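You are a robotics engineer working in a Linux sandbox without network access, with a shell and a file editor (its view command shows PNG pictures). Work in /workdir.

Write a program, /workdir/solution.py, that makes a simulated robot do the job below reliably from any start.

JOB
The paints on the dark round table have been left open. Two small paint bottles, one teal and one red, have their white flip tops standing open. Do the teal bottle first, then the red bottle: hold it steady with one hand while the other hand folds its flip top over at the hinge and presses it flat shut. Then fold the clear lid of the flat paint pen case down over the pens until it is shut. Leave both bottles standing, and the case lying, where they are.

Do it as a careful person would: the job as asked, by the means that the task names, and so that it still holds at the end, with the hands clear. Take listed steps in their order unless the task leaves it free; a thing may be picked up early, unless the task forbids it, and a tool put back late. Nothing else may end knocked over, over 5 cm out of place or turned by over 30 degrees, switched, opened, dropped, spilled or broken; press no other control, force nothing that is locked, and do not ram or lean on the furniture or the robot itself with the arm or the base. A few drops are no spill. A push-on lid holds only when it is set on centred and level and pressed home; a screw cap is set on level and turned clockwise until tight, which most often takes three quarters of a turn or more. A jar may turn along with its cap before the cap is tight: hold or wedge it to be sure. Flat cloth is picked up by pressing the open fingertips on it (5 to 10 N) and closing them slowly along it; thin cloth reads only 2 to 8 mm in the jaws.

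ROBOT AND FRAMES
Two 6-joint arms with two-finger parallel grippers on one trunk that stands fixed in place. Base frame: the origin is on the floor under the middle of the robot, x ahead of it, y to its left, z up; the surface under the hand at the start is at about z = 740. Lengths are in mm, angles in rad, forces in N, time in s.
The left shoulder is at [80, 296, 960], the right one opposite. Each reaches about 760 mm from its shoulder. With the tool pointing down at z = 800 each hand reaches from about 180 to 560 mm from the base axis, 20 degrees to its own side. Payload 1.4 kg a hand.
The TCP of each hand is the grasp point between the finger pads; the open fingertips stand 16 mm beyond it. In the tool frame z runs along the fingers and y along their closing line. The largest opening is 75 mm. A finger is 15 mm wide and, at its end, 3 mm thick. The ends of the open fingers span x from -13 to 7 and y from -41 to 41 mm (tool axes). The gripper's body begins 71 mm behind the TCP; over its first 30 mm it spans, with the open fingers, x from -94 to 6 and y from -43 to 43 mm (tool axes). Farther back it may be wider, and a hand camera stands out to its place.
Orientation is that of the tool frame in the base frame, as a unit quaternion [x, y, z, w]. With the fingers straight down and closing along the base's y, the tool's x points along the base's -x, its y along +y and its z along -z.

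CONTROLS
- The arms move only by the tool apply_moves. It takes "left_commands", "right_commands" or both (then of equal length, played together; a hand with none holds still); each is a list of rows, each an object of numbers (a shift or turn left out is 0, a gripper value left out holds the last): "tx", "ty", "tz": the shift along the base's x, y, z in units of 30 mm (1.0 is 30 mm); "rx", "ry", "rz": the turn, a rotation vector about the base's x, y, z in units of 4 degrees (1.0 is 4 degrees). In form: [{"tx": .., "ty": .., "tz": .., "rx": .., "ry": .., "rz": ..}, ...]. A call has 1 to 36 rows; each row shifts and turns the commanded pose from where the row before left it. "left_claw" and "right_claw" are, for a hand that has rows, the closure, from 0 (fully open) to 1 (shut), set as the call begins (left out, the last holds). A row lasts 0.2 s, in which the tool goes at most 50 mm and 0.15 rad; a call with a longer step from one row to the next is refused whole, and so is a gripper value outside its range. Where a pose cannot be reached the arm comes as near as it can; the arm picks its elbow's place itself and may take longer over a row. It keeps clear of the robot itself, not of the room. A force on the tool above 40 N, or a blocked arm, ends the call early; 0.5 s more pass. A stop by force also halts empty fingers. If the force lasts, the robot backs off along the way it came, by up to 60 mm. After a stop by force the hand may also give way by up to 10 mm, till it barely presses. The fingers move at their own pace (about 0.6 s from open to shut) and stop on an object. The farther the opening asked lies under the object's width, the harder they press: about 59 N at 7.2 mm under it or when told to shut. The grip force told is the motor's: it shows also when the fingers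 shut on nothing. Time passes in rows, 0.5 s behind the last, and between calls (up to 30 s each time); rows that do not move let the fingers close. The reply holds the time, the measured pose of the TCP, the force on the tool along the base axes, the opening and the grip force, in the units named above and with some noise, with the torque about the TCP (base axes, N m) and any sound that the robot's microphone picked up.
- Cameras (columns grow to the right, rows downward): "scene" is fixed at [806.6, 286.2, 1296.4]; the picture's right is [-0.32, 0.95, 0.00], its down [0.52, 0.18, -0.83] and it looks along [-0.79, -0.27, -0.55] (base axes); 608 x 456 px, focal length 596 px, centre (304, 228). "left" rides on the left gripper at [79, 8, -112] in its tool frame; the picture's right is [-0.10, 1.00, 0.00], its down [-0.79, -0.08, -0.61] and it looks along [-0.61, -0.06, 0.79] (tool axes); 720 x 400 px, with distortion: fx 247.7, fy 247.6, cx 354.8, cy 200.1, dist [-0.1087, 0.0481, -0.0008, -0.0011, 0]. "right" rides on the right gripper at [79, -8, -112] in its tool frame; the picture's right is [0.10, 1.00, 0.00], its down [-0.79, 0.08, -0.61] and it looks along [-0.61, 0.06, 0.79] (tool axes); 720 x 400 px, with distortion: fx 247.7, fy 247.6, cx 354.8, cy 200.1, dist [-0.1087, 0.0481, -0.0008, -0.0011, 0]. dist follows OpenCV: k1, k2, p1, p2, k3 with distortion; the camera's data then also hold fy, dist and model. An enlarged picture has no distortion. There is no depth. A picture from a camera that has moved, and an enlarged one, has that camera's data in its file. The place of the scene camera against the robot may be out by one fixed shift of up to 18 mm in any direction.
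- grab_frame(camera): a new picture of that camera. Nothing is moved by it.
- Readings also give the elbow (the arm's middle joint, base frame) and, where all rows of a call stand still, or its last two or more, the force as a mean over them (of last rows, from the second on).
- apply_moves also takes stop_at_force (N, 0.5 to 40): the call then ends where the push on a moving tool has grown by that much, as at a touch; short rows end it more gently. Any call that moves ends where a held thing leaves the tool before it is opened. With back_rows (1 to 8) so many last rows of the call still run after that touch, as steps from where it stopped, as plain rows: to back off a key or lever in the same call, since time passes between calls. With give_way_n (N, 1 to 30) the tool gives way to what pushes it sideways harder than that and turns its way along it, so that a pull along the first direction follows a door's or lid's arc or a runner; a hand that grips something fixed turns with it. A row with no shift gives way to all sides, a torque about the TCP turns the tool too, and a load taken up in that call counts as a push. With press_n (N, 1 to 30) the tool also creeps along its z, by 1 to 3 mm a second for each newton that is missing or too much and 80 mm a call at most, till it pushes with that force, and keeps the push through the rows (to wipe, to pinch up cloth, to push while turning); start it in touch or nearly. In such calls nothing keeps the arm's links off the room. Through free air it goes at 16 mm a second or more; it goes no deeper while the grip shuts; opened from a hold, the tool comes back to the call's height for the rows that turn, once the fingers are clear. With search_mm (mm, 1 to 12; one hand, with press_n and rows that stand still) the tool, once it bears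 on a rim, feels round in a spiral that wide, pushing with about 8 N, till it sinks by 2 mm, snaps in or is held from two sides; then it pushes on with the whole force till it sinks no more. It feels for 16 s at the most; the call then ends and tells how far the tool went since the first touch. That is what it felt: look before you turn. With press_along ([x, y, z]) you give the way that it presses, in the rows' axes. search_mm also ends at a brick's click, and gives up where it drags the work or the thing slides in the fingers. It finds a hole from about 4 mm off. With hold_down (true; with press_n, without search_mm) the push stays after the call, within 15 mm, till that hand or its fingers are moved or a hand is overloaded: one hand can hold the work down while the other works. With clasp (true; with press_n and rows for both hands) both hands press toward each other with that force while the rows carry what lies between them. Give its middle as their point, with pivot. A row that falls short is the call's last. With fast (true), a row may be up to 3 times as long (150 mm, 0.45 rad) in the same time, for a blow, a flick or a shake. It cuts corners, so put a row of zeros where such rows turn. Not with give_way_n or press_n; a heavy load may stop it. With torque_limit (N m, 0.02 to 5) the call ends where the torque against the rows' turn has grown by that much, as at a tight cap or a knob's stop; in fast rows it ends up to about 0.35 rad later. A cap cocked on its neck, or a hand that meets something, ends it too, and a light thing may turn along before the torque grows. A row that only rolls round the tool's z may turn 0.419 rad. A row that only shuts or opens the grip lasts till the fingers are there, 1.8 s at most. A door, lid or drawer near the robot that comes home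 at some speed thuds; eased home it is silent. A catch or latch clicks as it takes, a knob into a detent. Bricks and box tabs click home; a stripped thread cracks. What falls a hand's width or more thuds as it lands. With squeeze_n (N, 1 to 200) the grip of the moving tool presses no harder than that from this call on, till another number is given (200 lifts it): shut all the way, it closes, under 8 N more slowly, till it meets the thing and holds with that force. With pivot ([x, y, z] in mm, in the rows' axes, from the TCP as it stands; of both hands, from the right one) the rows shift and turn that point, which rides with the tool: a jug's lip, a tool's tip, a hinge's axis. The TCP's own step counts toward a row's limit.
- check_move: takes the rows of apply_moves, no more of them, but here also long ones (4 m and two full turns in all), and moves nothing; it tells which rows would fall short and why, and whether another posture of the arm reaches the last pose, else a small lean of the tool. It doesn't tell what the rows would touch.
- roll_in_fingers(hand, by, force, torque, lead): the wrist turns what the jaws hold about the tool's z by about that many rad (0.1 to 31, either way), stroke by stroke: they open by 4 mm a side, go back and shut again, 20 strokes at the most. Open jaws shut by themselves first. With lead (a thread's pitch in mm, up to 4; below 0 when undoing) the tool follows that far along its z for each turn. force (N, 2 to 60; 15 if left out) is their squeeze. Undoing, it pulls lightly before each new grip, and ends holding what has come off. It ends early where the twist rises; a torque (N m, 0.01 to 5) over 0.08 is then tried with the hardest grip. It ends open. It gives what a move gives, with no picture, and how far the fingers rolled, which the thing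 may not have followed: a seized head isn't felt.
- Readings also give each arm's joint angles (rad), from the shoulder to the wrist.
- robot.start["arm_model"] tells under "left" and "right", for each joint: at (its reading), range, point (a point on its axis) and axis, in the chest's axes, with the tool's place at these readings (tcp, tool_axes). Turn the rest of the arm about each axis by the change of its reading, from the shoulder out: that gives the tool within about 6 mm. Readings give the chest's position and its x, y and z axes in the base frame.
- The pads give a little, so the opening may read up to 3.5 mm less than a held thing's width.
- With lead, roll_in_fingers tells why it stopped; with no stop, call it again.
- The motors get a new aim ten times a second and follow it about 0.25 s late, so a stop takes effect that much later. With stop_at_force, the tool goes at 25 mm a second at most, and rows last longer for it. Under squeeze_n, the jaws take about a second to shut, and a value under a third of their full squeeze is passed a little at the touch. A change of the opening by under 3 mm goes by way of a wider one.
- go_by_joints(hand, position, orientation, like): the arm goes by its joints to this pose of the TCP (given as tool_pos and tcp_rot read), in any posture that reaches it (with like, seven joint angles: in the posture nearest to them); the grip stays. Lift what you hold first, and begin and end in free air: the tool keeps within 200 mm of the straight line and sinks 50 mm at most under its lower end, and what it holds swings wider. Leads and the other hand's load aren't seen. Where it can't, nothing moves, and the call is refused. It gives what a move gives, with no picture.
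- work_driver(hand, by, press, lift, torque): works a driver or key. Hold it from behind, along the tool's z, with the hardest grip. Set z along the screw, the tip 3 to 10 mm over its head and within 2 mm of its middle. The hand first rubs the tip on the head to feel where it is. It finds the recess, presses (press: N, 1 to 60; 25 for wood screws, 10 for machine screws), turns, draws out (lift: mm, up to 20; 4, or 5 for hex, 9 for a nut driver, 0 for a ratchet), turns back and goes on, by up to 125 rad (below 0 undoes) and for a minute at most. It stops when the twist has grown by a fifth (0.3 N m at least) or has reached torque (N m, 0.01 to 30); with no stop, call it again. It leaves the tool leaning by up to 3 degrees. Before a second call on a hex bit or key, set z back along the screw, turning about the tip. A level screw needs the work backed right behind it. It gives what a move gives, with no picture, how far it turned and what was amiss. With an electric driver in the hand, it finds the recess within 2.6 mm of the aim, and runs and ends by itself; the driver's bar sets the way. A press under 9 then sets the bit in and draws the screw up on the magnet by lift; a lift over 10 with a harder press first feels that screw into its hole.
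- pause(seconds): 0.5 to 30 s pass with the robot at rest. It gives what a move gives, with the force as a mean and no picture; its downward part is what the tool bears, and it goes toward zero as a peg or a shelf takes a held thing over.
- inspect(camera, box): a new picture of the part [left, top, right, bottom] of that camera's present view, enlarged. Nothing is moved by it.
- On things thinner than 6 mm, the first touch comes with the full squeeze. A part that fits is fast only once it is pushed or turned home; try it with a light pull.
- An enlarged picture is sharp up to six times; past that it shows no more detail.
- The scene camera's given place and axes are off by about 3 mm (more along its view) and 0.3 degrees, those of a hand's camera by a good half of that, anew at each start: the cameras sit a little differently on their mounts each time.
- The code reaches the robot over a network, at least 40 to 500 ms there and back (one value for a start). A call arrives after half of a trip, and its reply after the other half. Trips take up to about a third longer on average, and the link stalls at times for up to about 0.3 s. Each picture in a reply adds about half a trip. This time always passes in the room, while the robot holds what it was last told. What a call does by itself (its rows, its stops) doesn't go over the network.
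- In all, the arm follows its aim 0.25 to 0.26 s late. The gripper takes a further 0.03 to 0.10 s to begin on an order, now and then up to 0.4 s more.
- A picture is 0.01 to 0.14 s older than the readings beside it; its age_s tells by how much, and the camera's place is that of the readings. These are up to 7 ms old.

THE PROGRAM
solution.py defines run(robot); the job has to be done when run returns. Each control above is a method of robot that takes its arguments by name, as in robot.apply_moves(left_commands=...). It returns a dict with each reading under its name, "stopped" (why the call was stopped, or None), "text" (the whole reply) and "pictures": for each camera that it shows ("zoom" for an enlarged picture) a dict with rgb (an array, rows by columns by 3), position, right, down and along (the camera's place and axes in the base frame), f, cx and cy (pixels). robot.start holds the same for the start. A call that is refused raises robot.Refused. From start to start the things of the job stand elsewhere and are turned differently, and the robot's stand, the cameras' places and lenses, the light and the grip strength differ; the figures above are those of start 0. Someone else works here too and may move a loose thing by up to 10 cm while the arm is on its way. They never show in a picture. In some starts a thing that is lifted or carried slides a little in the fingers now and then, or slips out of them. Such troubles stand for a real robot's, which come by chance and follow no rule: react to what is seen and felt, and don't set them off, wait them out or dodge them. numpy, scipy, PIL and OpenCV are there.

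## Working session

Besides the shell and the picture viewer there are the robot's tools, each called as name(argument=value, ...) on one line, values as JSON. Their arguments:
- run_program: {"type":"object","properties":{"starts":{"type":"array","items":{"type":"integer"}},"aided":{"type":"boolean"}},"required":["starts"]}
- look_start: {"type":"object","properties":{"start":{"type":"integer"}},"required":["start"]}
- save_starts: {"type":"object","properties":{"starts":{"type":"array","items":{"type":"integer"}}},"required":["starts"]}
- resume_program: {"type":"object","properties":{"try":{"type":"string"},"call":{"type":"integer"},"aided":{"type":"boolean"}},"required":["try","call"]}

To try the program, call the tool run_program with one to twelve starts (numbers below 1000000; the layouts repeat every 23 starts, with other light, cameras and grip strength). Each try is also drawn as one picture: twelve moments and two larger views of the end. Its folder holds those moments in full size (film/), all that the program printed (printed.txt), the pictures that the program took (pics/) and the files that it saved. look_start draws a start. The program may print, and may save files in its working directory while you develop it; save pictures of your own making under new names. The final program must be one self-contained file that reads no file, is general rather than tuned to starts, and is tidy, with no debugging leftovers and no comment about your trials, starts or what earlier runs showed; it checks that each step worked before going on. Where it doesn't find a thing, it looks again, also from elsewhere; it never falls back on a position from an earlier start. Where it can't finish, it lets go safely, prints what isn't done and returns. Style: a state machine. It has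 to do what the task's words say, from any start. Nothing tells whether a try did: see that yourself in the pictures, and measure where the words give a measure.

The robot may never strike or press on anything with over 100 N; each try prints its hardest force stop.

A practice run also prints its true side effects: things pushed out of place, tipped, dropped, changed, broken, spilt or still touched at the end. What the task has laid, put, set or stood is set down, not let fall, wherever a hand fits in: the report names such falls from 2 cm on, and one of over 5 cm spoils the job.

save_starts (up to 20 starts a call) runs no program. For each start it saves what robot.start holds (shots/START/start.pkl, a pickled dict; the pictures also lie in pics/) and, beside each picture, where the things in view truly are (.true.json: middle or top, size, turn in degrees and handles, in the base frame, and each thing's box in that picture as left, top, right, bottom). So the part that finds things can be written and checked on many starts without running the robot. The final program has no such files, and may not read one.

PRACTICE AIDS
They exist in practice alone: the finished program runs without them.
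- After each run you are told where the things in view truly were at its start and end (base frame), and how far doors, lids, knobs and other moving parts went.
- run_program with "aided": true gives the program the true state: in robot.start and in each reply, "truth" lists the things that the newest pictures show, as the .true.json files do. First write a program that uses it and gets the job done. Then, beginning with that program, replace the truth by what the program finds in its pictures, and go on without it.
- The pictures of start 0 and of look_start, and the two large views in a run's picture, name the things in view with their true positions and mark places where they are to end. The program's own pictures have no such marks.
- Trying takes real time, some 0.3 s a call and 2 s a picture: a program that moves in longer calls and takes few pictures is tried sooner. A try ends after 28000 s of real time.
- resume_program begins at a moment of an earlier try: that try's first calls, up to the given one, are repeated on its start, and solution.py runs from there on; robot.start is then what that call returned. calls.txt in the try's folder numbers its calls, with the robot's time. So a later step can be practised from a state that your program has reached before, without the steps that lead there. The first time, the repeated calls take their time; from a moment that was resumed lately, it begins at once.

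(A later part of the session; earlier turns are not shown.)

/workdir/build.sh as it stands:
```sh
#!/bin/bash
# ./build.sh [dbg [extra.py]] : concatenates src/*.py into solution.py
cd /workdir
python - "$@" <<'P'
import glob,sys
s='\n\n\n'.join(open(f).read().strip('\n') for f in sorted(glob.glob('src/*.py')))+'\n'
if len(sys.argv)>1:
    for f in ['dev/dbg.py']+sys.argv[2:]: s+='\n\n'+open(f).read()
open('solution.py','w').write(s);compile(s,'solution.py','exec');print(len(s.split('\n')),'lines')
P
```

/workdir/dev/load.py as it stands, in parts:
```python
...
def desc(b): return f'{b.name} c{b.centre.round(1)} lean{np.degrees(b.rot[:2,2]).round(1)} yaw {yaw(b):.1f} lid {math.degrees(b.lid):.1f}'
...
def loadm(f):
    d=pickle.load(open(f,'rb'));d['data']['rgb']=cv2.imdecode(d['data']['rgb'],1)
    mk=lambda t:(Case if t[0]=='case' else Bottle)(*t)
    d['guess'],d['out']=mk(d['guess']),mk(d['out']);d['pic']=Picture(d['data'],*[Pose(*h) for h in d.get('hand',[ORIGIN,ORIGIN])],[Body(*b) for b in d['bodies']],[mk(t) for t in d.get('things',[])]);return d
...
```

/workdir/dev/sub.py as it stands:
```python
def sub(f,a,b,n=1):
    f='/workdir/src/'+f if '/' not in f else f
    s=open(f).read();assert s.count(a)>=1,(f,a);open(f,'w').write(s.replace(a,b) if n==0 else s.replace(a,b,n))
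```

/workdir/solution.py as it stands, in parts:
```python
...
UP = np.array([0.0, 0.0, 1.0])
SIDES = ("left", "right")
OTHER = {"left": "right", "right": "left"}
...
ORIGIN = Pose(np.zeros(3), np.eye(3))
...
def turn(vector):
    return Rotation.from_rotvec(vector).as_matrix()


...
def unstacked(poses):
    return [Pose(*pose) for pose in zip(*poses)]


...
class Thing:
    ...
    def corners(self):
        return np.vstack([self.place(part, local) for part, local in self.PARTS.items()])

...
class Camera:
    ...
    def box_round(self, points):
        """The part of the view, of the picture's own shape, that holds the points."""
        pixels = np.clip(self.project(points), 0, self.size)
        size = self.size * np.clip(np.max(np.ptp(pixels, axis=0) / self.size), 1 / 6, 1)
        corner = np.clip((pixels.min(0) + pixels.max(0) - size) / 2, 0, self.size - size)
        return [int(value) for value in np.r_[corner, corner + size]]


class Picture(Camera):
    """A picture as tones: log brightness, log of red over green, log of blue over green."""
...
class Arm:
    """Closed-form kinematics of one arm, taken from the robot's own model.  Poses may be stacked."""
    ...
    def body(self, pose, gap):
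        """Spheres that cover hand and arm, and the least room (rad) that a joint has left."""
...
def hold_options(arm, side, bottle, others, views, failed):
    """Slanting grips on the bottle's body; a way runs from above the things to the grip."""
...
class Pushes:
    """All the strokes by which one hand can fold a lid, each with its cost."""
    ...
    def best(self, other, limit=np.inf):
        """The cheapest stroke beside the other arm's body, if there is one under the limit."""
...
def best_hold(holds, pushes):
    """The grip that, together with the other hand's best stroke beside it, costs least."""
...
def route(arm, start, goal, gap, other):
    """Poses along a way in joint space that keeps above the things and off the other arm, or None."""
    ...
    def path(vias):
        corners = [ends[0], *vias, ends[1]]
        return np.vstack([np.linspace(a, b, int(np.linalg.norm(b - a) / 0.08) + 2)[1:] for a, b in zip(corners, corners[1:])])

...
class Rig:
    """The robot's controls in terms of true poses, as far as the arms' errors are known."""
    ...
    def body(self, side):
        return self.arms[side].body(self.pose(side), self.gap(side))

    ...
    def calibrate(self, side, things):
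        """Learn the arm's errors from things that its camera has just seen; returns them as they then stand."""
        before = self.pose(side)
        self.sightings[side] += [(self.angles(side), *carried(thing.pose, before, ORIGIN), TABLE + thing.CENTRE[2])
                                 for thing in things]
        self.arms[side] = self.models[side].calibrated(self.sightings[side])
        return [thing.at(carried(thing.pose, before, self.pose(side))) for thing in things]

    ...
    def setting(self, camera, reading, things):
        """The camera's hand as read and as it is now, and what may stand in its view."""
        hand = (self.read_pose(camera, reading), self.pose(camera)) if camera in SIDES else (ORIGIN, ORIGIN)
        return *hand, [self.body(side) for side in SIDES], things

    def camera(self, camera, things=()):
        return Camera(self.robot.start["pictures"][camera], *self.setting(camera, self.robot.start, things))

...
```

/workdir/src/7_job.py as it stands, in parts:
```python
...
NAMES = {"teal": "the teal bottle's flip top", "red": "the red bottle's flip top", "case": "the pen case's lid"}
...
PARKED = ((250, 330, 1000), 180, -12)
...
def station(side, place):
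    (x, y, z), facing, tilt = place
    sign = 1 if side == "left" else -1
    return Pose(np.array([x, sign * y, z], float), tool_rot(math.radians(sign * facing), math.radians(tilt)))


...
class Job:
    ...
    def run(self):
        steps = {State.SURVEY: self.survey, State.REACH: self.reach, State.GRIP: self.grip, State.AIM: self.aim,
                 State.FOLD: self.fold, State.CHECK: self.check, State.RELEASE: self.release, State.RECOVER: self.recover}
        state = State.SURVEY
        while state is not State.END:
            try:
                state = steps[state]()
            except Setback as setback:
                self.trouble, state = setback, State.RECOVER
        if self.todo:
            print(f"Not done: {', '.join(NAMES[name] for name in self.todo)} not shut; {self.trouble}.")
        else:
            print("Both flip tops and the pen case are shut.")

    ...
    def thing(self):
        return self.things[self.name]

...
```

```bash
cd /workdir && python - <<'E'
import sys;sys.path.insert(0,'dev')
from sub import sub
sub('7_job.py','except Setback as setback:','except (Setback, self.rig.robot.Refused) as setback:')
E
cat > dev/fz.py <<'E'
exec(open('/workdir/dev/load.py').read())
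import traceback,warnings
warnings.simplefilter('error')
rng=np.random.default_rng(int(sys.argv[1]));bad=0;none=0
M=glob.glob('runs/01[234]_start*/m*.pkl')
def rnd(n): return (Case if n=='case' else Bottle)(n,[rng.uniform(150,750),rng.uniform(-450,450),740+rng.normal(0,10)],turn(rng.uniform(0,7)*UP),rng.choice([0,1.,1.92,2.4]))
t0=time.time();it=0
while time.time()-t0<250:
    it+=1
    s=rng.integers(40);st=pickle.load(open(f'shots/{s}/start.pkl','rb'));A={h:Arm(st,h) for h in SIDES}
    class R: start=st
    rig=Rig(R);views=[Picture(st['pictures'][c],*rig.setting(c,st,())) for c in SIDES]
    W={n:rnd(n) for n in NAMES}
    try:
        others=[W['red'],W['case']][:rng.integers(3)]
        holds=[h for side in SIDES for h in hold_options(A[side],side,W['teal'],others,views,[])]
        P={side:Pushes(A[side],side,W['teal'],others,[]) for side in SIDES}
        h=best_hold(holds,P);none+=h is None
        if h: route(A[h.side],station(h.side,PARKED),unstacked(h.way)[0],64,A[OTHER[h.side]].body(station(OTHER[h.side],PARKED),0))
        for side in SIDES: Pushes(A[side],side,W['case'],[W['teal']],[ORIGIN]).best(rig.body(OTHER[side]))
        for n in NAMES:
            for c in SIDES+('scene',): b=rig.camera(c).box_round(W[n].corners());assert b[2]>b[0]+20 and b[3]>b[1]+20 and min(b)>=0,b
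            p=loadm(M[rng.integers(len(M))])['pic']
            for f in(track,read_lid)[:1+(it%3==0)]: x=f(p,W[n]);assert np.isfinite(x.thing.centre).all()
        rig.calibrate('left',list(W.values()))
    except Exception: bad+=1;print([desc(b) for b in W.values()]);print(traceback.format_exc()[-700:])
    if bad>2: break
print(it,'runs',bad,'bad',none,'no plan')
E
python dev/fz.py 1 > /tmp/a.txt & python dev/fz.py 2 > /tmp/b.txt; wait; cat /tmp/a.txt /tmp/b.txt; ./build.sh; python - <<'E'
import re,ast
s=open('/workdir/solution.py').read();t=ast.parse(s)
names=[n.name for n in ast.walk(t) if isinstance(n,(ast.FunctionDef,ast.ClassDef))]+re.findall(r'\b[A-Z_]{3,}\b',s)+re.findall(r'self\.(\w+)',s)
print('once only:',sorted({n for n in names if len(re.findall(r'\b'+n+r'\b',s))<2}))
print([(i+1,len(l)) for i,l in enumerate(s.split('\n')) if len(l)>120])
E
```

```text
62 runs 0 bad 29 no plan
59 runs 0 bad 31 no plan
1254 lines
once only: []
[(523, 124), (559, 121), (646, 127), (688, 121), (715, 123), (736, 124), (771, 123), (816, 126), (821, 121), (847, 125), (971, 126), (1012, 122), (1174, 125)]Exception ignored in: <_io.FileIO name='shots/33/start.pkl' mode='rb' closefd=True>
Traceback (most recent call last):
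  File "/workdir/dev/fz.py", line 10, in <module>
    s=rng.integers(40);st=pickle.load(open(f'shots/{s}/start.pkl','rb'));A={h:Arm(st,h) for h in SIDES}
ResourceWarning: unclosed file <_io.BufferedReader name='shots/33/start.pkl'>
Exception ignored in: <_io.FileIO name='shots/18/start.pkl' mode='rb' closefd=True>
Traceback (most recent call last):
  File "/workdir/dev/fz.py", line 10, in <module>
    s=rng.integers(40);st=pickle.load(open(f'shots/{s}/start.pkl','rb'));A={h:Arm(st,h) for h in SIDES}
ResourceWarning: unclosed file <_io.BufferedReader name='shots/18/start.pkl'>
Exception ignored in: <_io.FileIO name='runs/012_start88/m009.pkl' mode='rb' closefd=True>
Traceback (most recent call last):
  File "<string>", line 24, in loadm
ResourceWarning: unclosed file <_io.BufferedReader name='runs/012_start88/m009.pkl'>
Exception ignored in: <_io.FileIO name='runs/012_start69/m005.pkl' mode='rb' closefd=True>
Traceback (most recent call last):
  File "<string>", line 24, in loadm
ResourceWarning: unclosed file <_io.BufferedReader name='runs/012_start69/m005.pkl'>
Exception ignored in: <_io.FileIO name='runs/013_start93/m029.pkl' mode='rb' closefd=True>
Traceback (most recent call last):
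  File "<string>", line 24, in loadm
ResourceWarning: unclosed file <_io.BufferedReader name='runs/013_start93/m029.pkl'>
Exception ignored in: <_io.FileIO name='shots/39/start.pkl' mode='rb' closefd=True>
Traceback (most recent call last):
  File "/workdir/dev/fz.py", line 10, in <module>
    s=rng.integers(40);st=pickle.load(open(f'shots/{s}/start.pkl','rb'));A={h:Arm(st,h) for h in SIDES}
ResourceWarning: unclosed file <_io.BufferedReader name='shots/39/start.pkl'>
Exception ignored in: <_io.FileIO name='runs/014_start114/m004.pkl' mode='rb' closefd=True>
Traceback (most recent call last):
  File "<string>", line 24, in loadm
ResourceWarning: unclosed file <_io.BufferedReader name='runs/014_start114/m004.pkl'>
Exception ignored in: <_io.FileIO name='runs/012_start85/m003.pkl' mode='rb' closefd=True>
Traceback (most recent call last):
  File "<string>", line 24, in loadm
ResourceWarning: unclosed file <_io.BufferedReader name='runs/012_start85/m003.pkl'>
Exception ignored in: <_io.FileIO name='runs/014_start105/m025.pkl' mode='rb' closefd=True>
Traceback (most recent call last):
  File "<string>", line 24, in loadm
ResourceWarning: unclosed file <_io.BufferedReader name='runs/014_start105/m025.pkl'>
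Exception ignored in: <_io.FileIO name='shots/37/start.pkl' mode='rb' closefd=True>
Traceback (most recent call last):
  File "/workdir/dev/fz.py", line 10, in <module>
    s=rng.integers(40);st=pickle.load(open(f'shots/{s}/start.pkl','rb'));A={h:Arm(st,h) for h in SIDES}
ResourceWarning: unclosed file <_io.BufferedReader name='shots/37/start.pkl'>
Exception ignored in: <_io.FileIO name='runs/014_start103/m018.pkl' mode='rb' closefd=True>
Traceback (most recent call last):
  File "<string>", line 24, in loadm
ResourceWarning: unclosed file <_io.BufferedReader name='runs/014_start103/m018.pkl'>
Exception ignored in: <_io.FileIO name='runs/012_start88/m004.pkl' mode='rb' closefd=True>
Traceback (most recent call last):
  File "<string>", line 24, in loadm
ResourceWarning: unclosed file <_io.BufferedReader name='runs/012_start88/m004.pkl'>
Exception ignored in: <_io.FileIO name='runs/013_start100/m019.pkl' mode='rb' closefd=True>
Traceback (most recent call last):
  File "<string>", line 24, in loadm
ResourceWarning: unclosed file <_io.BufferedReader name='runs/013_start100/m019.pkl'>
Exception ignored in: <_io.FileIO name='shots/16/start.pkl' mode='rb' closefd=True>
Traceback (most recent call last):
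  File "/workdir/dev/fz.py", line 10, in <module>
    s=rng.integers(40);st=pickle.load(open(f'shots/{s}/start.pkl','rb'));A={h:Arm(st,h) for h in SIDES}
ResourceWarning: unclosed file <_io.BufferedReader name='shots/16/start.pkl'>
Exception ignored in: <_io.FileIO name='runs/014_start103/m002.pkl' mode='rb' closefd=True>
Traceback (most recent call last):
  File "<string>", line 24, in loadm
ResourceWarning: unclosed file <_io.BufferedReader name='runs/014_start103/m002.pkl'>
Exception ignored in: <_io.FileIO name='runs/013_start97/m002.pkl' mode='rb' closefd=True>
Traceback (most recent call last):
  File "<string>", line 24, in loadm
ResourceWarning: unclosed file <_io.BufferedReader name='runs/013_start97/m002.pkl'>
Exception ignored in: <_io.FileIO name='runs/013_start94/m003.pkl' mode='rb' closefd=True>
Traceback (most recent call last):
  File "<string>", line 24, in loadm
ResourceWarning: unclosed file <_io.BufferedReader name='runs/013_start94/m003.pkl'>
Exception ignored in: <_io.FileIO name='shots/2/start.pkl' mode='rb' closefd=True>
Traceback (most recent call last):
  File "/workdir/dev/fz.py", line 10, in <module>
    s=rng.integers(40);st=pickle.load(open(f'shots/{s}/start.pkl','rb'));A={h:Arm(st,h) for h in SIDES}
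ResourceWarning: unclosed file <_io.BufferedReader name='shots/2/start.pkl'>
Exception ignored in: <_io.FileIO name='runs/012_start85/m006.pkl' mode='rb' closefd=True>
Traceback (most recent call last):
  File "<string>", line 24, in loadm
ResourceWarning: unclosed file <_io.BufferedReader name='runs/012_start85/m006.pkl'>
Exception ignored in: <_io.FileIO name='runs/014_start114/m037.pkl' mode='rb' closefd=True>
Traceback (most recent call last):
  File "<string>", line 24, in loadm
ResourceWarning: unclosed file <_io.BufferedReader name='runs/014_start114/m037.pkl'>
Exception ignored in: <_io.FileIO name='runs/014_start113/m022.pkl' mode='rb' closefd=True>
Traceback (most recent call last):
  File "<string>", line 24, in loadm
ResourceWarning: unclosed file <_io.BufferedReader name='runs/014_start113/m022.pkl'>
Exception ignored in: <_io.FileIO name='shots/20/start.pkl' mode='rb' closefd=True>
Traceback (most recent call last):
  File "/workdir/dev/fz.py", line 10, in <module>
    s=rng.integers(40);st=pickle.load(open(f'shots/{s}/start.pkl','rb'));A={h:Arm(st,h) for h in SIDES}
ResourceWarning: unclosed file <_io.BufferedReader name='shots/20/start.pkl'>
Exception ignored in: <_io.FileIO name='runs/014_start105/m049.pkl' mode='rb' closefd=True>
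Traceback (most recent call last):
  File "<string>", line 24, in loadm
ResourceWarning: unclosed file <_io.BufferedReader name='runs/014_start105/m049.pkl'>
Exception ignored in: <_io.FileIO name='runs/013_start101/m018.pkl' mode='rb' closefd=True>
Traceback (most recent call last):
  File "<string>", line 24, in loadm
ResourceWarning: unclosed file <_io.BufferedReader name='runs/013_start101/m018.pkl'>
Exception ignored in: <_io.FileIO name='runs/013_start107/m003.pkl' mode='rb' closefd=True>
Traceback (most recent call last):
  File "<string>", line 24, in loadm
ResourceWarning: unclosed file <_io.BufferedReader name='runs/013_start107/m003.pkl'>
Exception ignored in: <_io.FileIO name='shots/16/start.pkl' mode='rb' closefd=True>
Traceback (most recent call last):
  File "/workdir/dev/fz.py", line 10, in <module>
    s=rng.integers(40);st=pickle.load(open(f'shots/{s}/start.pkl','rb'));A={h:Arm(st,h) for h in SIDES}
ResourceWarning: unclosed file <_io.BufferedReader name='shots/16/start.pkl'>
Exception ignored in: <_io.FileIO name='runs/014_start103/m004.pkl' mode='rb' closefd=True>
Traceback (most recent call last):
  File "<string>", line 24, in loadm
ResourceWarning: unclosed file <_io.BufferedReader name='runs/014_start103/m004.pkl'>
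Exception ignored in: <_io.FileIO name='runs/014_start110/m003.pkl' mode='rb' closefd=True>
Traceback (most recent call last):
  File "<string>", line 24, in loadm
ResourceWarning: unclosed file <_io.BufferedReader name='runs/014_start110/m003.pkl'>
Exception ignored in: <_io.FileIO name='runs/012_start85/m002.pkl' mode='rb' closefd=True>
Traceback (most recent call last):
  File "<string>", line 24, in loadm
ResourceWarning: unclosed file <_io.BufferedReader name='runs/012_start85/m002.pkl'>
Exception ignored in: <_io.FileIO name='shots/10/start.pkl' mode='rb' closefd=True>
Traceback (most recent call last):
  File "/workdir/dev/fz.py", line 10, in <module>
    s=rng.integers(40);st=pickle.load(open(f'shots/{s}/start.pkl','rb'));A={h:Arm(st,h) for h in SIDES}
ResourceWarning: unclosed file <_io.BufferedReader name='shots/10/start.pkl'>
Exception ignored in: <_io.FileIO name='runs/012_start70/m004.pkl' mode='rb' closefd=True>
Traceback (most recent call last):
  File "<string>", line 24, in loadm
ResourceWarning: unclosed file <_io.BufferedReader name='runs/012_start70/m004.pkl'>
Exception ignored in: <_io.FileIO name='runs/013_start93/m012.pkl' mode='rb' closefd=True>
Traceback (most recent call last):
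  File "<string>", line 24, in loadm
ResourceWarning: unclosed file <_io.BufferedReader name='runs/013_start93/m012.pkl'>
Exception ignored in: <_io.FileIO name='runs/014_start113/m033.pkl' mode='rb' closefd=True>
Traceback (most recent call last):
  File "<string>", line 24, in loadm
ResourceWarning: unclosed file <_io.BufferedReader name='runs/014_start113/m033.pkl'>
Exception ignored in: <_io.FileIO name='shots/2/start.pkl' mode='rb' closefd=True>
Traceback (most recent call last):
  File "/workdir/dev/fz.py", line 10, in <module>
    s=rng.integers(40);st=pickle.load(open(f'shots/{s}/start.pkl','rb'));A={h:Arm(st,h) for h in SIDES}
ResourceWarning: unclosed file <_io.BufferedReader name='shots/2/start.pkl'>
Exception ignored in: <_io.FileIO name='runs/012_start75/m004.pkl' mode='rb' closefd=True>
Traceback (most recent call last):
  File "<string>", line 24, in loadm
ResourceWarning: unclosed file <_io.BufferedReader name='runs/012_start75/m004.pkl'>
Exception ignored in: <_io.FileIO name='runs/014_start102/m008.pkl' mode='rb' closefd=True>
Traceback (most recent call last):
  File "<string>", line 24, in loadm
ResourceWarning: unclosed file <_io.BufferedReader name='runs/014_start102/m008.pkl'>
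Exception ignored in: <_io.FileIO name='runs/013_start100/m014.pkl' mode='rb' closefd=True>
Traceback (most recent call last):
  File "<string>", line 24, in loadm
ResourceWarning: unclosed file <_io.BufferedReader name='runs/013_start100/m014.pkl'>
Exception ignored in: <_io.FileIO name='shots/3/start.pkl' mode='rb' closefd=True>
Traceback (most recent call last):
  File "/workdir/dev/fz.py", line 10, in <module>
    s=rng.integers(40);st=pickle.load(open(f'shots/{s}/start.pkl','rb'));A={h:Arm(st,h) for h in SIDES}
ResourceWarning: unclosed file <_io.BufferedReader name='shots/3/start.pkl'>
Exception ignored in: <_io.FileIO name='runs/013_start101/m017.pkl' mode='rb' closefd=True>
Traceback (most recent call last):
  File "<string>", line 24, in loadm
ResourceWarning: unclosed file <_io.BufferedReader name='runs/013_start101/m017.pkl'>
Exception ignored in: <_io.FileIO name='runs/013_start112/m012.pkl' mode='rb' closefd=True>
Traceback (most recent call last):
  File "<string>", line 24, in loadm
ResourceWarning: unclosed file <_io.BufferedReader name='runs/013_start112/m012.pkl'>
Exception ignored in: <_io.FileIO name='runs/014_start114/m010.pkl' mode='rb' closefd=True>
Traceback (most recent call last):
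  File "<string>", line 24, in loadm
ResourceWarning: unclosed file <_io.BufferedReader name='runs/014_start114/m010.pkl'>
Exception ignored in: <_io.FileIO name='runs/014_start105/m062.pkl' mode='rb' closefd=True>
Traceback (most recent call last):
  File "<string>", line 24, in loadm
ResourceWarning: unclosed file <_io.BufferedReader name='runs/014_start105/m062.pkl'>
Exception ignored in: <_io.FileIO name='runs/013_start97/m018.pkl' mode='rb' closefd=True>
Traceback (most recent call last):
  File "<string>", line 24, in loadm
ResourceWarning: unclosed file <_io.BufferedReader name='runs/013_start97/m018.pkl'>
Exception ignored in: <_io.FileIO name='runs/013_start112/m012.pkl' mode='rb' closefd=True>
Traceback (most recent call last):
  File "<string>", line 24, in loadm
ResourceWarning: unclosed file <_io.BufferedReader name='runs/013_start112/m012.pkl'>
Exception ignored in: <_io.FileIO name='shots/3/start.pkl' mode='rb' closefd=True>
Traceback (most recent call last):
  File "/workdir/dev/fz.py", line 10, in <module>
    s=rng.integers(40);st=pickle.load(open(f'shots/{s}/start.pkl','rb'));A={h:Arm(st,h) for h in SIDES}
ResourceWarning: unclosed file <_io.BufferedReader name='shots/3/start.pkl'>
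Exception ignored in: <_io.FileIO name='shots/24/start.pkl' mode='rb' closefd=True>
Traceback (most recent call last):
  File "/workdir/dev/fz.py", line 10, in <module>
    s=rng.integers(40);st=pickle.load(open(f'shots/{s}/start.pkl','rb'));A={h:Arm(st,h) for h in SIDES}
ResourceWarning: unclosed file <_io.BufferedReader name='shots/24/start.pkl'>
Exception ignored in: <_io.FileIO name='runs/014_start114/m005.pkl' mode='rb' closefd=True>
Traceback (most recent call last):
  File "<string>", line 24, in loadm
ResourceWarning: unclosed file <_io.BufferedReader name='runs/014_start114/m005.pkl'>
Exception ignored in: <_io.FileIO name='runs/013_start97/m009.pkl' mode='rb' closefd=True>
Traceback (most recent call last):
  File "<string>", line 24, in loadm
ResourceWarning: unclosed file <_io.BufferedReader name='runs/013_start97/m009.pkl'>
Exception ignored in: <_io.FileIO name='runs/012_start83/m007.pkl' mode='rb' closefd=True>
Traceback (most recent call last):
  File "<string>", line 24, in loadm
ResourceWarning: unclosed file <_io.BufferedReader name='runs/012_start83/m007.pkl'>
Exception ignored in: <_io.FileIO name='shots/31/start.pkl' mode='rb' closefd=True>
Traceback (most recent call last):
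  File "/workdir/dev/fz.py", line 10, in <module>
    s=rng.integers(40);st=pickle.load(open(f'shots/{s}/start.pkl','rb'));A={h:Arm(st,h) for h in SIDES}
ResourceWarning: unclosed file <_io.BufferedReader name='shots/31/start.pkl'>
Exception ignored in: <_io.FileIO name='runs/013_start101/m010.pkl' mode='rb' closefd=True>
Traceback (most recent call last):
  File "<string>", line 24, in loadm
ResourceWarning: unclosed file <_io.BufferedReader name='runs/013_start101/m010.pkl'>
Exception ignored in: <_io.FileIO name='runs/012_start89/m005.pkl' mode='rb' closefd=True>
Traceback (most recent call last):
  File "<string>", line 24, in loadm
ResourceWarning: unclosed file <_io.BufferedReader name='runs/012_start89/m005.pkl'>
Exception ignored in: <_io.FileIO name='runs/014_start110/m022.pkl' mode='rb' closefd=True>
Traceback (most recent call last):
  File "<string>", line 24, in loadm
ResourceWarning: unclosed file <_io.BufferedReader name='runs/014_start110/m022.pkl'>
Exception ignored in: <_io.FileIO name='shots/35/start.pkl' mode='rb' closefd=True>
Traceback (most recent call last):
  File "/workdir/dev/fz.py", line 10, in <module>
    s=rng.integers(40);st=pickle.load(open(f'shots/{s}/start.pkl','rb'));A={h:Arm(st,h) for h in SIDES}
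< truncated lines 231-1827 >
... 10, in <module>
    s=rng.integers(40);st=pickle.load(open(f'shots/{s}/start.pkl','rb'));A={h:Arm(st,h) for h in SIDES}
ResourceWarning: unclosed file <_io.BufferedReader name='shots/33/start.pkl'>
Exception ignored in: <_io.FileIO name='runs/014_start114/m058.pkl' mode='rb' closefd=True>
Traceback (most recent call last):
  File "<string>", line 24, in loadm
ResourceWarning: unclosed file <_io.BufferedReader name='runs/014_start114/m058.pkl'>
Exception ignored in: <_io.FileIO name='runs/013_start97/m026.pkl' mode='rb' closefd=True>
Traceback (most recent call last):
  File "<string>", line 24, in loadm
ResourceWarning: unclosed file <_io.BufferedReader name='runs/013_start97/m026.pkl'>
Exception ignored in: <_io.FileIO name='runs/014_start102/m037.pkl' mode='rb' closefd=True>
Traceback (most recent call last):
  File "<string>", line 24, in loadm
ResourceWarning: unclosed file <_io.BufferedReader name='runs/014_start102/m037.pkl'>
Exception ignored in: <_io.FileIO name='shots/38/start.pkl' mode='rb' closefd=True>
Traceback (most recent call last):
  File "/workdir/dev/fz.py", line 10, in <module>
    s=rng.integers(40);st=pickle.load(open(f'shots/{s}/start.pkl','rb'));A={h:Arm(st,h) for h in SIDES}
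ResourceWarning: unclosed file <_io.BufferedReader name='shots/38/start.pkl'>
Exception ignored in: <_io.FileIO name='runs/012_start85/m002.pkl' mode='rb' closefd=True>
Traceback (most recent call last):
  File "<string>", line 24, in loadm
ResourceWarning: unclosed file <_io.BufferedReader name='runs/012_start85/m002.pkl'>
Exception ignored in: <_io.FileIO name='runs/012_start70/m023.pkl' mode='rb' closefd=True>
Traceback (most recent call last):
  File "<string>", line 24, in loadm
ResourceWarning: unclosed file <_io.BufferedReader name='runs/012_start70/m023.pkl'>
Exception ignored in: <_io.FileIO name='runs/014_start114/m050.pkl' mode='rb' closefd=True>
Traceback (most recent call last):
  File "<string>", line 24, in loadm
ResourceWarning: unclosed file <_io.BufferedReader name='runs/014_start114/m050.pkl'>
Exception ignored in: <_io.FileIO name='shots/2/start.pkl' mode='rb' closefd=True>
Traceback (most recent call last):
  File "/workdir/dev/fz.py", line 10, in <module>
    s=rng.integers(40);st=pickle.load(open(f'shots/{s}/start.pkl','rb'));A={h:Arm(st,h) for h in SIDES}
ResourceWarning: unclosed file <_io.BufferedReader name='shots/2/start.pkl'>
Exception ignored in: <_io.FileIO name='runs/014_start105/m001.pkl' mode='rb' closefd=True>
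Traceback (most recent call last):
  File "<string>", line 24, in loadm
ResourceWarning: unclosed file <_io.BufferedReader name='runs/014_start105/m001.pkl'>
Exception ignored in: <_io.FileIO name='runs/014_start105/m043.pkl' mode='rb' closefd=True>
Traceback (most recent call last):
  File "<string>", line 24, in loadm
ResourceWarning: unclosed file <_io.BufferedReader name='runs/014_start105/m043.pkl'>
Exception ignored in: <_io.FileIO name='runs/013_start112/m020.pkl' mode='rb' closefd=True>
Traceback (most recent call last):
  File "<string>", line 24, in loadm
ResourceWarning: unclosed file <_io.BufferedReader name='runs/013_start112/m020.pkl'>
Exception ignored in: <_io.FileIO name='shots/30/start.pkl' mode='rb' closefd=True>
Traceback (most recent call last):
  File "/workdir/dev/fz.py", line 10, in <module>
    s=rng.integers(40);st=pickle.load(open(f'shots/{s}/start.pkl','rb'));A={h:Arm(st,h) for h in SIDES}
ResourceWarning: unclosed file <_io.BufferedReader name='shots/30/start.pkl'>
Exception ignored in: <_io.FileIO name='runs/014_start102/m022.pkl' mode='rb' closefd=True>
Traceback (most recent call last):
  File "<string>", line 24, in loadm
ResourceWarning: unclosed file <_io.BufferedReader name='runs/014_start102/m022.pkl'>
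Exception ignored in: <_io.FileIO name='runs/013_start95/m007.pkl' mode='rb' closefd=True>
Traceback (most recent call last):
  File "<string>", line 24, in loadm
ResourceWarning: unclosed file <_io.BufferedReader name='runs/013_start95/m007.pkl'>
Exception ignored in: <_io.FileIO name='runs/012_start70/m031.pkl' mode='rb' closefd=True>
Traceback (most recent call last):
  File "<string>", line 24, in loadm
ResourceWarning: unclosed file <_io.BufferedReader name='runs/012_start70/m031.pkl'>
Exception ignored in: <_io.FileIO name='runs/013_start97/m007.pkl' mode='rb' closefd=True>
Traceback (most recent call last):
  File "<string>", line 24, in loadm
ResourceWarning: unclosed file <_io.BufferedReader name='runs/013_start97/m007.pkl'>
Exception ignored in: <_io.FileIO name='runs/012_start89/m004.pkl' mode='rb' closefd=True>
Traceback (most recent call last):
  File "<string>", line 24, in loadm
ResourceWarning: unclosed file <_io.BufferedReader name='runs/012_start89/m004.pkl'>
Exception ignored in: <_io.FileIO name='shots/23/start.pkl' mode='rb' closefd=True>
Traceback (most recent call last):
  File "/workdir/dev/fz.py", line 10, in <module>
    s=rng.integers(40);st=pickle.load(open(f'shots/{s}/start.pkl','rb'));A={h:Arm(st,h) for h in SIDES}
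ResourceWarning: unclosed file <_io.BufferedReader name='shots/23/start.pkl'>
Exception ignored in: <_io.FileIO name='runs/012_start75/m011.pkl' mode='rb' closefd=True>
Traceback (most recent call last):
  File "<string>", line 24, in loadm
ResourceWarning: unclosed file <_io.BufferedReader name='runs/012_start75/m011.pkl'>
Exception ignored in: <_io.FileIO name='shots/39/start.pkl' mode='rb' closefd=True>
Traceback (most recent call last):
  File "/workdir/dev/fz.py", line 10, in <module>
    s=rng.integers(40);st=pickle.load(open(f'shots/{s}/start.pkl','rb'));A={h:Arm(st,h) for h in SIDES}
ResourceWarning: unclosed file <_io.BufferedReader name='shots/39/start.pkl'>
Exception ignored in: <_io.FileIO name='runs/012_start88/m002.pkl' mode='rb' closefd=True>
Traceback (most recent call last):
  File "<string>", line 24, in loadm
ResourceWarning: unclosed file <_io.BufferedReader name='runs/012_start88/m002.pkl'>
Exception ignored in: <_io.FileIO name='runs/013_start107/m024.pkl' mode='rb' closefd=True>
Traceback (most recent call last):
  File "<string>", line 24, in loadm
ResourceWarning: unclosed file <_io.BufferedReader name='runs/013_start107/m024.pkl'>
Exception ignored in: <_io.FileIO name='runs/013_start96/m015.pkl' mode='rb' closefd=True>
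Traceback (most recent call last):
  File "<string>", line 24, in loadm
ResourceWarning: unclosed file <_io.BufferedReader name='runs/013_start96/m015.pkl'>
Exception ignored in: <_io.FileIO name='shots/26/start.pkl' mode='rb' closefd=True>
Traceback (most recent call last):
  File "/workdir/dev/fz.py", line 10, in <module>
    s=rng.integers(40);st=pickle.load(open(f'shots/{s}/start.pkl','rb'));A={h:Arm(st,h) for h in SIDES}
ResourceWarning: unclosed file <_io.BufferedReader name='shots/26/start.pkl'>
Exception ignored in: <_io.FileIO name='runs/012_start85/m007.pkl' mode='rb' closefd=True>
Traceback (most recent call last):
  File "<string>", line 24, in loadm
ResourceWarning: unclosed file <_io.BufferedReader name='runs/012_start85/m007.pkl'>
Exception ignored in: <_io.FileIO name='runs/012_start70/m017.pkl' mode='rb' closefd=True>
Traceback (most recent call last):
  File "<string>", line 24, in loadm
ResourceWarning: unclosed file <_io.BufferedReader name='runs/012_start70/m017.pkl'>
Exception ignored in: <_io.FileIO name='runs/013_start96/m010.pkl' mode='rb' closefd=True>
Traceback (most recent call last):
  File "<string>", line 24, in loadm
ResourceWarning: unclosed file <_io.BufferedReader name='runs/013_start96/m010.pkl'>
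Exception ignored in: <_io.FileIO name='runs/012_start83/m020.pkl' mode='rb' closefd=True>
Traceback (most recent call last):
  File "<string>", line 24, in loadm
ResourceWarning: unclosed file <_io.BufferedReader name='runs/012_start83/m020.pkl'>
Exception ignored in: <_io.FileIO name='shots/28/start.pkl' mode='rb' closefd=True>
Traceback (most recent call last):
  File "/workdir/dev/fz.py", line 10, in <module>
    s=rng.integers(40);st=pickle.load(open(f'shots/{s}/start.pkl','rb'));A={h:Arm(st,h) for h in SIDES}
ResourceWarning: unclosed file <_io.BufferedReader name='shots/28/start.pkl'>
Exception ignored in: <_io.FileIO name='runs/013_start100/m023.pkl' mode='rb' closefd=True>
Traceback (most recent call last):
  File "<string>", line 24, in loadm
ResourceWarning: unclosed file <_io.BufferedReader name='runs/013_start100/m023.pkl'>
Exception ignored in: <_io.FileIO name='runs/013_start94/m015.pkl' mode='rb' closefd=True>
Traceback (most recent call last):
  File "<string>", line 24, in loadm
ResourceWarning: unclosed file <_io.BufferedReader name='runs/013_start94/m015.pkl'>
Exception ignored in: <_io.FileIO name='runs/012_start83/m011.pkl' mode='rb' closefd=True>
Traceback (most recent call last):
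  File "<string>", line 24, in loadm
ResourceWarning: unclosed file <_io.BufferedReader name='runs/012_start83/m011.pkl'>
Exception ignored in: <_io.FileIO name='runs/014_start110/m009.pkl' mode='rb' closefd=True>
Traceback (most recent call last):
  File "<string>", line 24, in loadm
ResourceWarning: unclosed file <_io.BufferedReader name='runs/014_start110/m009.pkl'>
Exception ignored in: <_io.FileIO name='runs/013_start101/m014.pkl' mode='rb' closefd=True>
Traceback (most recent call last):
  File "<string>", line 24, in loadm
ResourceWarning: unclosed file <_io.BufferedReader name='runs/013_start101/m014.pkl'>
Exception ignored in: <_io.FileIO name='shots/22/start.pkl' mode='rb' closefd=True>
Traceback (most recent call last):
  File "/workdir/dev/fz.py", line 10, in <module>
    s=rng.integers(40);st=pickle.load(open(f'shots/{s}/start.pkl','rb'));A={h:Arm(st,h) for h in SIDES}
ResourceWarning: unclosed file <_io.BufferedReader name='shots/22/start.pkl'>
Exception ignored in: <_io.FileIO name='shots/14/start.pkl' mode='rb' closefd=True>
Traceback (most recent call last):
  File "/workdir/dev/fz.py", line 10, in <module>
    s=rng.integers(40);st=pickle.load(open(f'shots/{s}/start.pkl','rb'));A={h:Arm(st,h) for h in SIDES}
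ResourceWarning: unclosed file <_io.BufferedReader name='shots/14/start.pkl'>
Exception ignored in: <_io.FileIO name='runs/014_start113/m021.pkl' mode='rb' closefd=True>
Traceback (most recent call last):
  File "<string>", line 24, in loadm
ResourceWarning: unclosed file <_io.BufferedReader name='runs/014_start113/m021.pkl'>
Exception ignored in: <_io.FileIO name='runs/014_start102/m037.pkl' mode='rb' closefd=True>
Traceback (most recent call last):
  File "<string>", line 24, in loadm
ResourceWarning: unclosed file <_io.BufferedReader name='runs/014_start102/m037.pkl'>
Exception ignored in: <_io.FileIO name='runs/013_start95/m009.pkl' mode='rb' closefd=True>
Traceback (most recent call last):
  File "<string>", line 24, in loadm
ResourceWarning: unclosed file <_io.BufferedReader name='runs/013_start95/m009.pkl'>
Exception ignored in: <_io.FileIO name='shots/34/start.pkl' mode='rb' closefd=True>
Traceback (most recent call last):
  File "/workdir/dev/fz.py", line 10, in <module>
    s=rng.integers(40);st=pickle.load(open(f'shots/{s}/start.pkl','rb'));A={h:Arm(st,h) for h in SIDES}
ResourceWarning: unclosed file <_io.BufferedReader name='shots/34/start.pkl'>
Exception ignored in: <_io.FileIO name='runs/013_start101/m013.pkl' mode='rb' closefd=True>
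Traceback (most recent call last):
  File "<string>", line 24, in loadm
ResourceWarning: unclosed file <_io.BufferedReader name='runs/013_start101/m013.pkl'>
Exception ignored in: <_io.FileIO name='runs/014_start110/m032.pkl' mode='rb' closefd=True>
Traceback (most recent call last):
  File "<string>", line 24, in loadm
ResourceWarning: unclosed file <_io.BufferedReader name='runs/014_start110/m032.pkl'>
Exception ignored in: <_io.FileIO name='runs/014_start114/m050.pkl' mode='rb' closefd=True>
Traceback (most recent call last):
  File "<string>", line 24, in loadm
ResourceWarning: unclosed file <_io.BufferedReader name='runs/014_start114/m050.pkl'>
Exception ignored in: <_io.FileIO name='shots/16/start.pkl' mode='rb' closefd=True>
Traceback (most recent call last):
  File "/workdir/dev/fz.py", line 10, in <module>
    s=rng.integers(40);st=pickle.load(open(f'shots/{s}/start.pkl','rb'));A={h:Arm(st,h) for h in SIDES}
ResourceWarning: unclosed file <_io.BufferedReader name='shots/16/start.pkl'>
Exception ignored in: <_io.FileIO name='runs/013_start96/m027.pkl' mode='rb' closefd=True>
Traceback (most recent call last):
  File "<string>", line 24, in loadm
ResourceWarning: unclosed file <_io.BufferedReader name='runs/013_start96/m027.pkl'>
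Exception ignored in: <_io.FileIO name='runs/013_start107/m005.pkl' mode='rb' closefd=True>
Traceback (most recent call last):
  File "<string>", line 24, in loadm
ResourceWarning: unclosed file <_io.BufferedReader name='runs/013_start107/m005.pkl'>
Exception ignored in: <_io.FileIO name='runs/014_start105/m065.pkl' mode='rb' closefd=True>
Traceback (most recent call last):
  File "<string>", line 24, in loadm
ResourceWarning: unclosed file <_io.BufferedReader name='runs/014_start105/m065.pkl'>
Exception ignored in: <_io.FileIO name='shots/36/start.pkl' mode='rb' closefd=True>
Traceback (most recent call last):
  File "/workdir/dev/fz.py", line 10, in <module>
    s=rng.integers(40);st=pickle.load(open(f'shots/{s}/start.pkl','rb'));A={h:Arm(st,h) for h in SIDES}
ResourceWarning: unclosed file <_io.BufferedReader name='shots/36/start.pkl'>
Exception ignored in: <_io.FileIO name='runs/013_start112/m010.pkl' mode='rb' closefd=True>
Traceback (most recent call last):
  File "<string>", line 24, in loadm
ResourceWarning: unclosed file <_io.BufferedReader name='runs/013_start112/m010.pkl'>
Exception ignored in: <_io.FileIO name='runs/014_start113/m013.pkl' mode='rb' closefd=True>
Traceback (most recent call last):
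  File "<string>", line 24, in loadm
ResourceWarning: unclosed file <_io.BufferedReader name='runs/014_start113/m013.pkl'>
Exception ignored in: <_io.FileIO name='runs/012_start70/m007.pkl' mode='rb' closefd=True>
Traceback (most recent call last):
  File "<string>", line 24, in loadm
ResourceWarning: unclosed file <_io.BufferedReader name='runs/012_start70/m007.pkl'>
Exception ignored in: <_io.FileIO name='runs/012_start85/m004.pkl' mode='rb' closefd=True>
Traceback (most recent call last):
  File "<string>", line 24, in loadm
ResourceWarning: unclosed file <_io.BufferedReader name='runs/012_start85/m004.pkl'>
Exception ignored in: <_io.FileIO name='runs/014_start114/m051.pkl' mode='rb' closefd=True>
Traceback (most recent call last):
  File "<string>", line 24, in loadm
ResourceWarning: unclosed file <_io.BufferedReader name='runs/014_start114/m051.pkl'>
Exception ignored in: <_io.FileIO name='runs/013_start100/m028.pkl' mode='rb' closefd=True>
Traceback (most recent call last):
  File "<string>", line 24, in loadm
ResourceWarning: unclosed file <_io.BufferedReader name='runs/013_start100/m028.pkl'>
```

```bash
cd /workdir; ls; wc -l solution.py src/*.py; awk 'length>120 {print FILENAME": "FNR": "length}' src/*.py; cat build.sh; cat dev/sub.py
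```

```text
build.sh
camerr.py
dev
lay.py
m1.png
m2.png
mont.py
o.png
o2.png
old
pics
runs
shots
solution.py
src
start0
  1253 solution.py
   111 src/1_base.py
   102 src/2_things.py
   337 src/3_vision.py
   132 src/4_arm.py
   148 src/5_plan.py
   129 src/6_rig.py
   290 src/7_job.py
  2502 total
src/3_vision.py: 310: 124
src/4_arm.py: 7: 121
src/4_arm.py: 94: 127
src/5_plan.py: 4: 121
src/5_plan.py: 31: 123
src/5_plan.py: 52: 124
src/5_plan.py: 87: 123
src/5_plan.py: 132: 126
src/5_plan.py: 137: 121
src/6_rig.py: 15: 125
src/7_job.py: 8: 126
src/7_job.py: 49: 122
src/7_job.py: 211: 125
#!/bin/bash
# ./build.sh [dbg [extra.py]] : concatenates src/*.py into solution.py
cd /workdir
python - "$@" <<'P'
import glob,sys
s='\n\n\n'.join(open(f).read().strip('\n') for f in sorted(glob.glob('src/*.py')))+'\n'
if len(sys.argv)>1:
    for f in ['dev/dbg.py']+sys.argv[2:]: s+='\n\n'+open(f).read()
open('solution.py','w').write(s);compile(s,'solution.py','exec');print(len(s.split('\n')),'lines')
P
def sub(f,a,b,n=1):
    f='/workdir/src/'+f if '/' not in f else f
    s=open(f).read();assert s.count(a)>=1,(f,a);open(f,'w').write(s.replace(a,b) if n==0 else s.replace(a,b,n))
```

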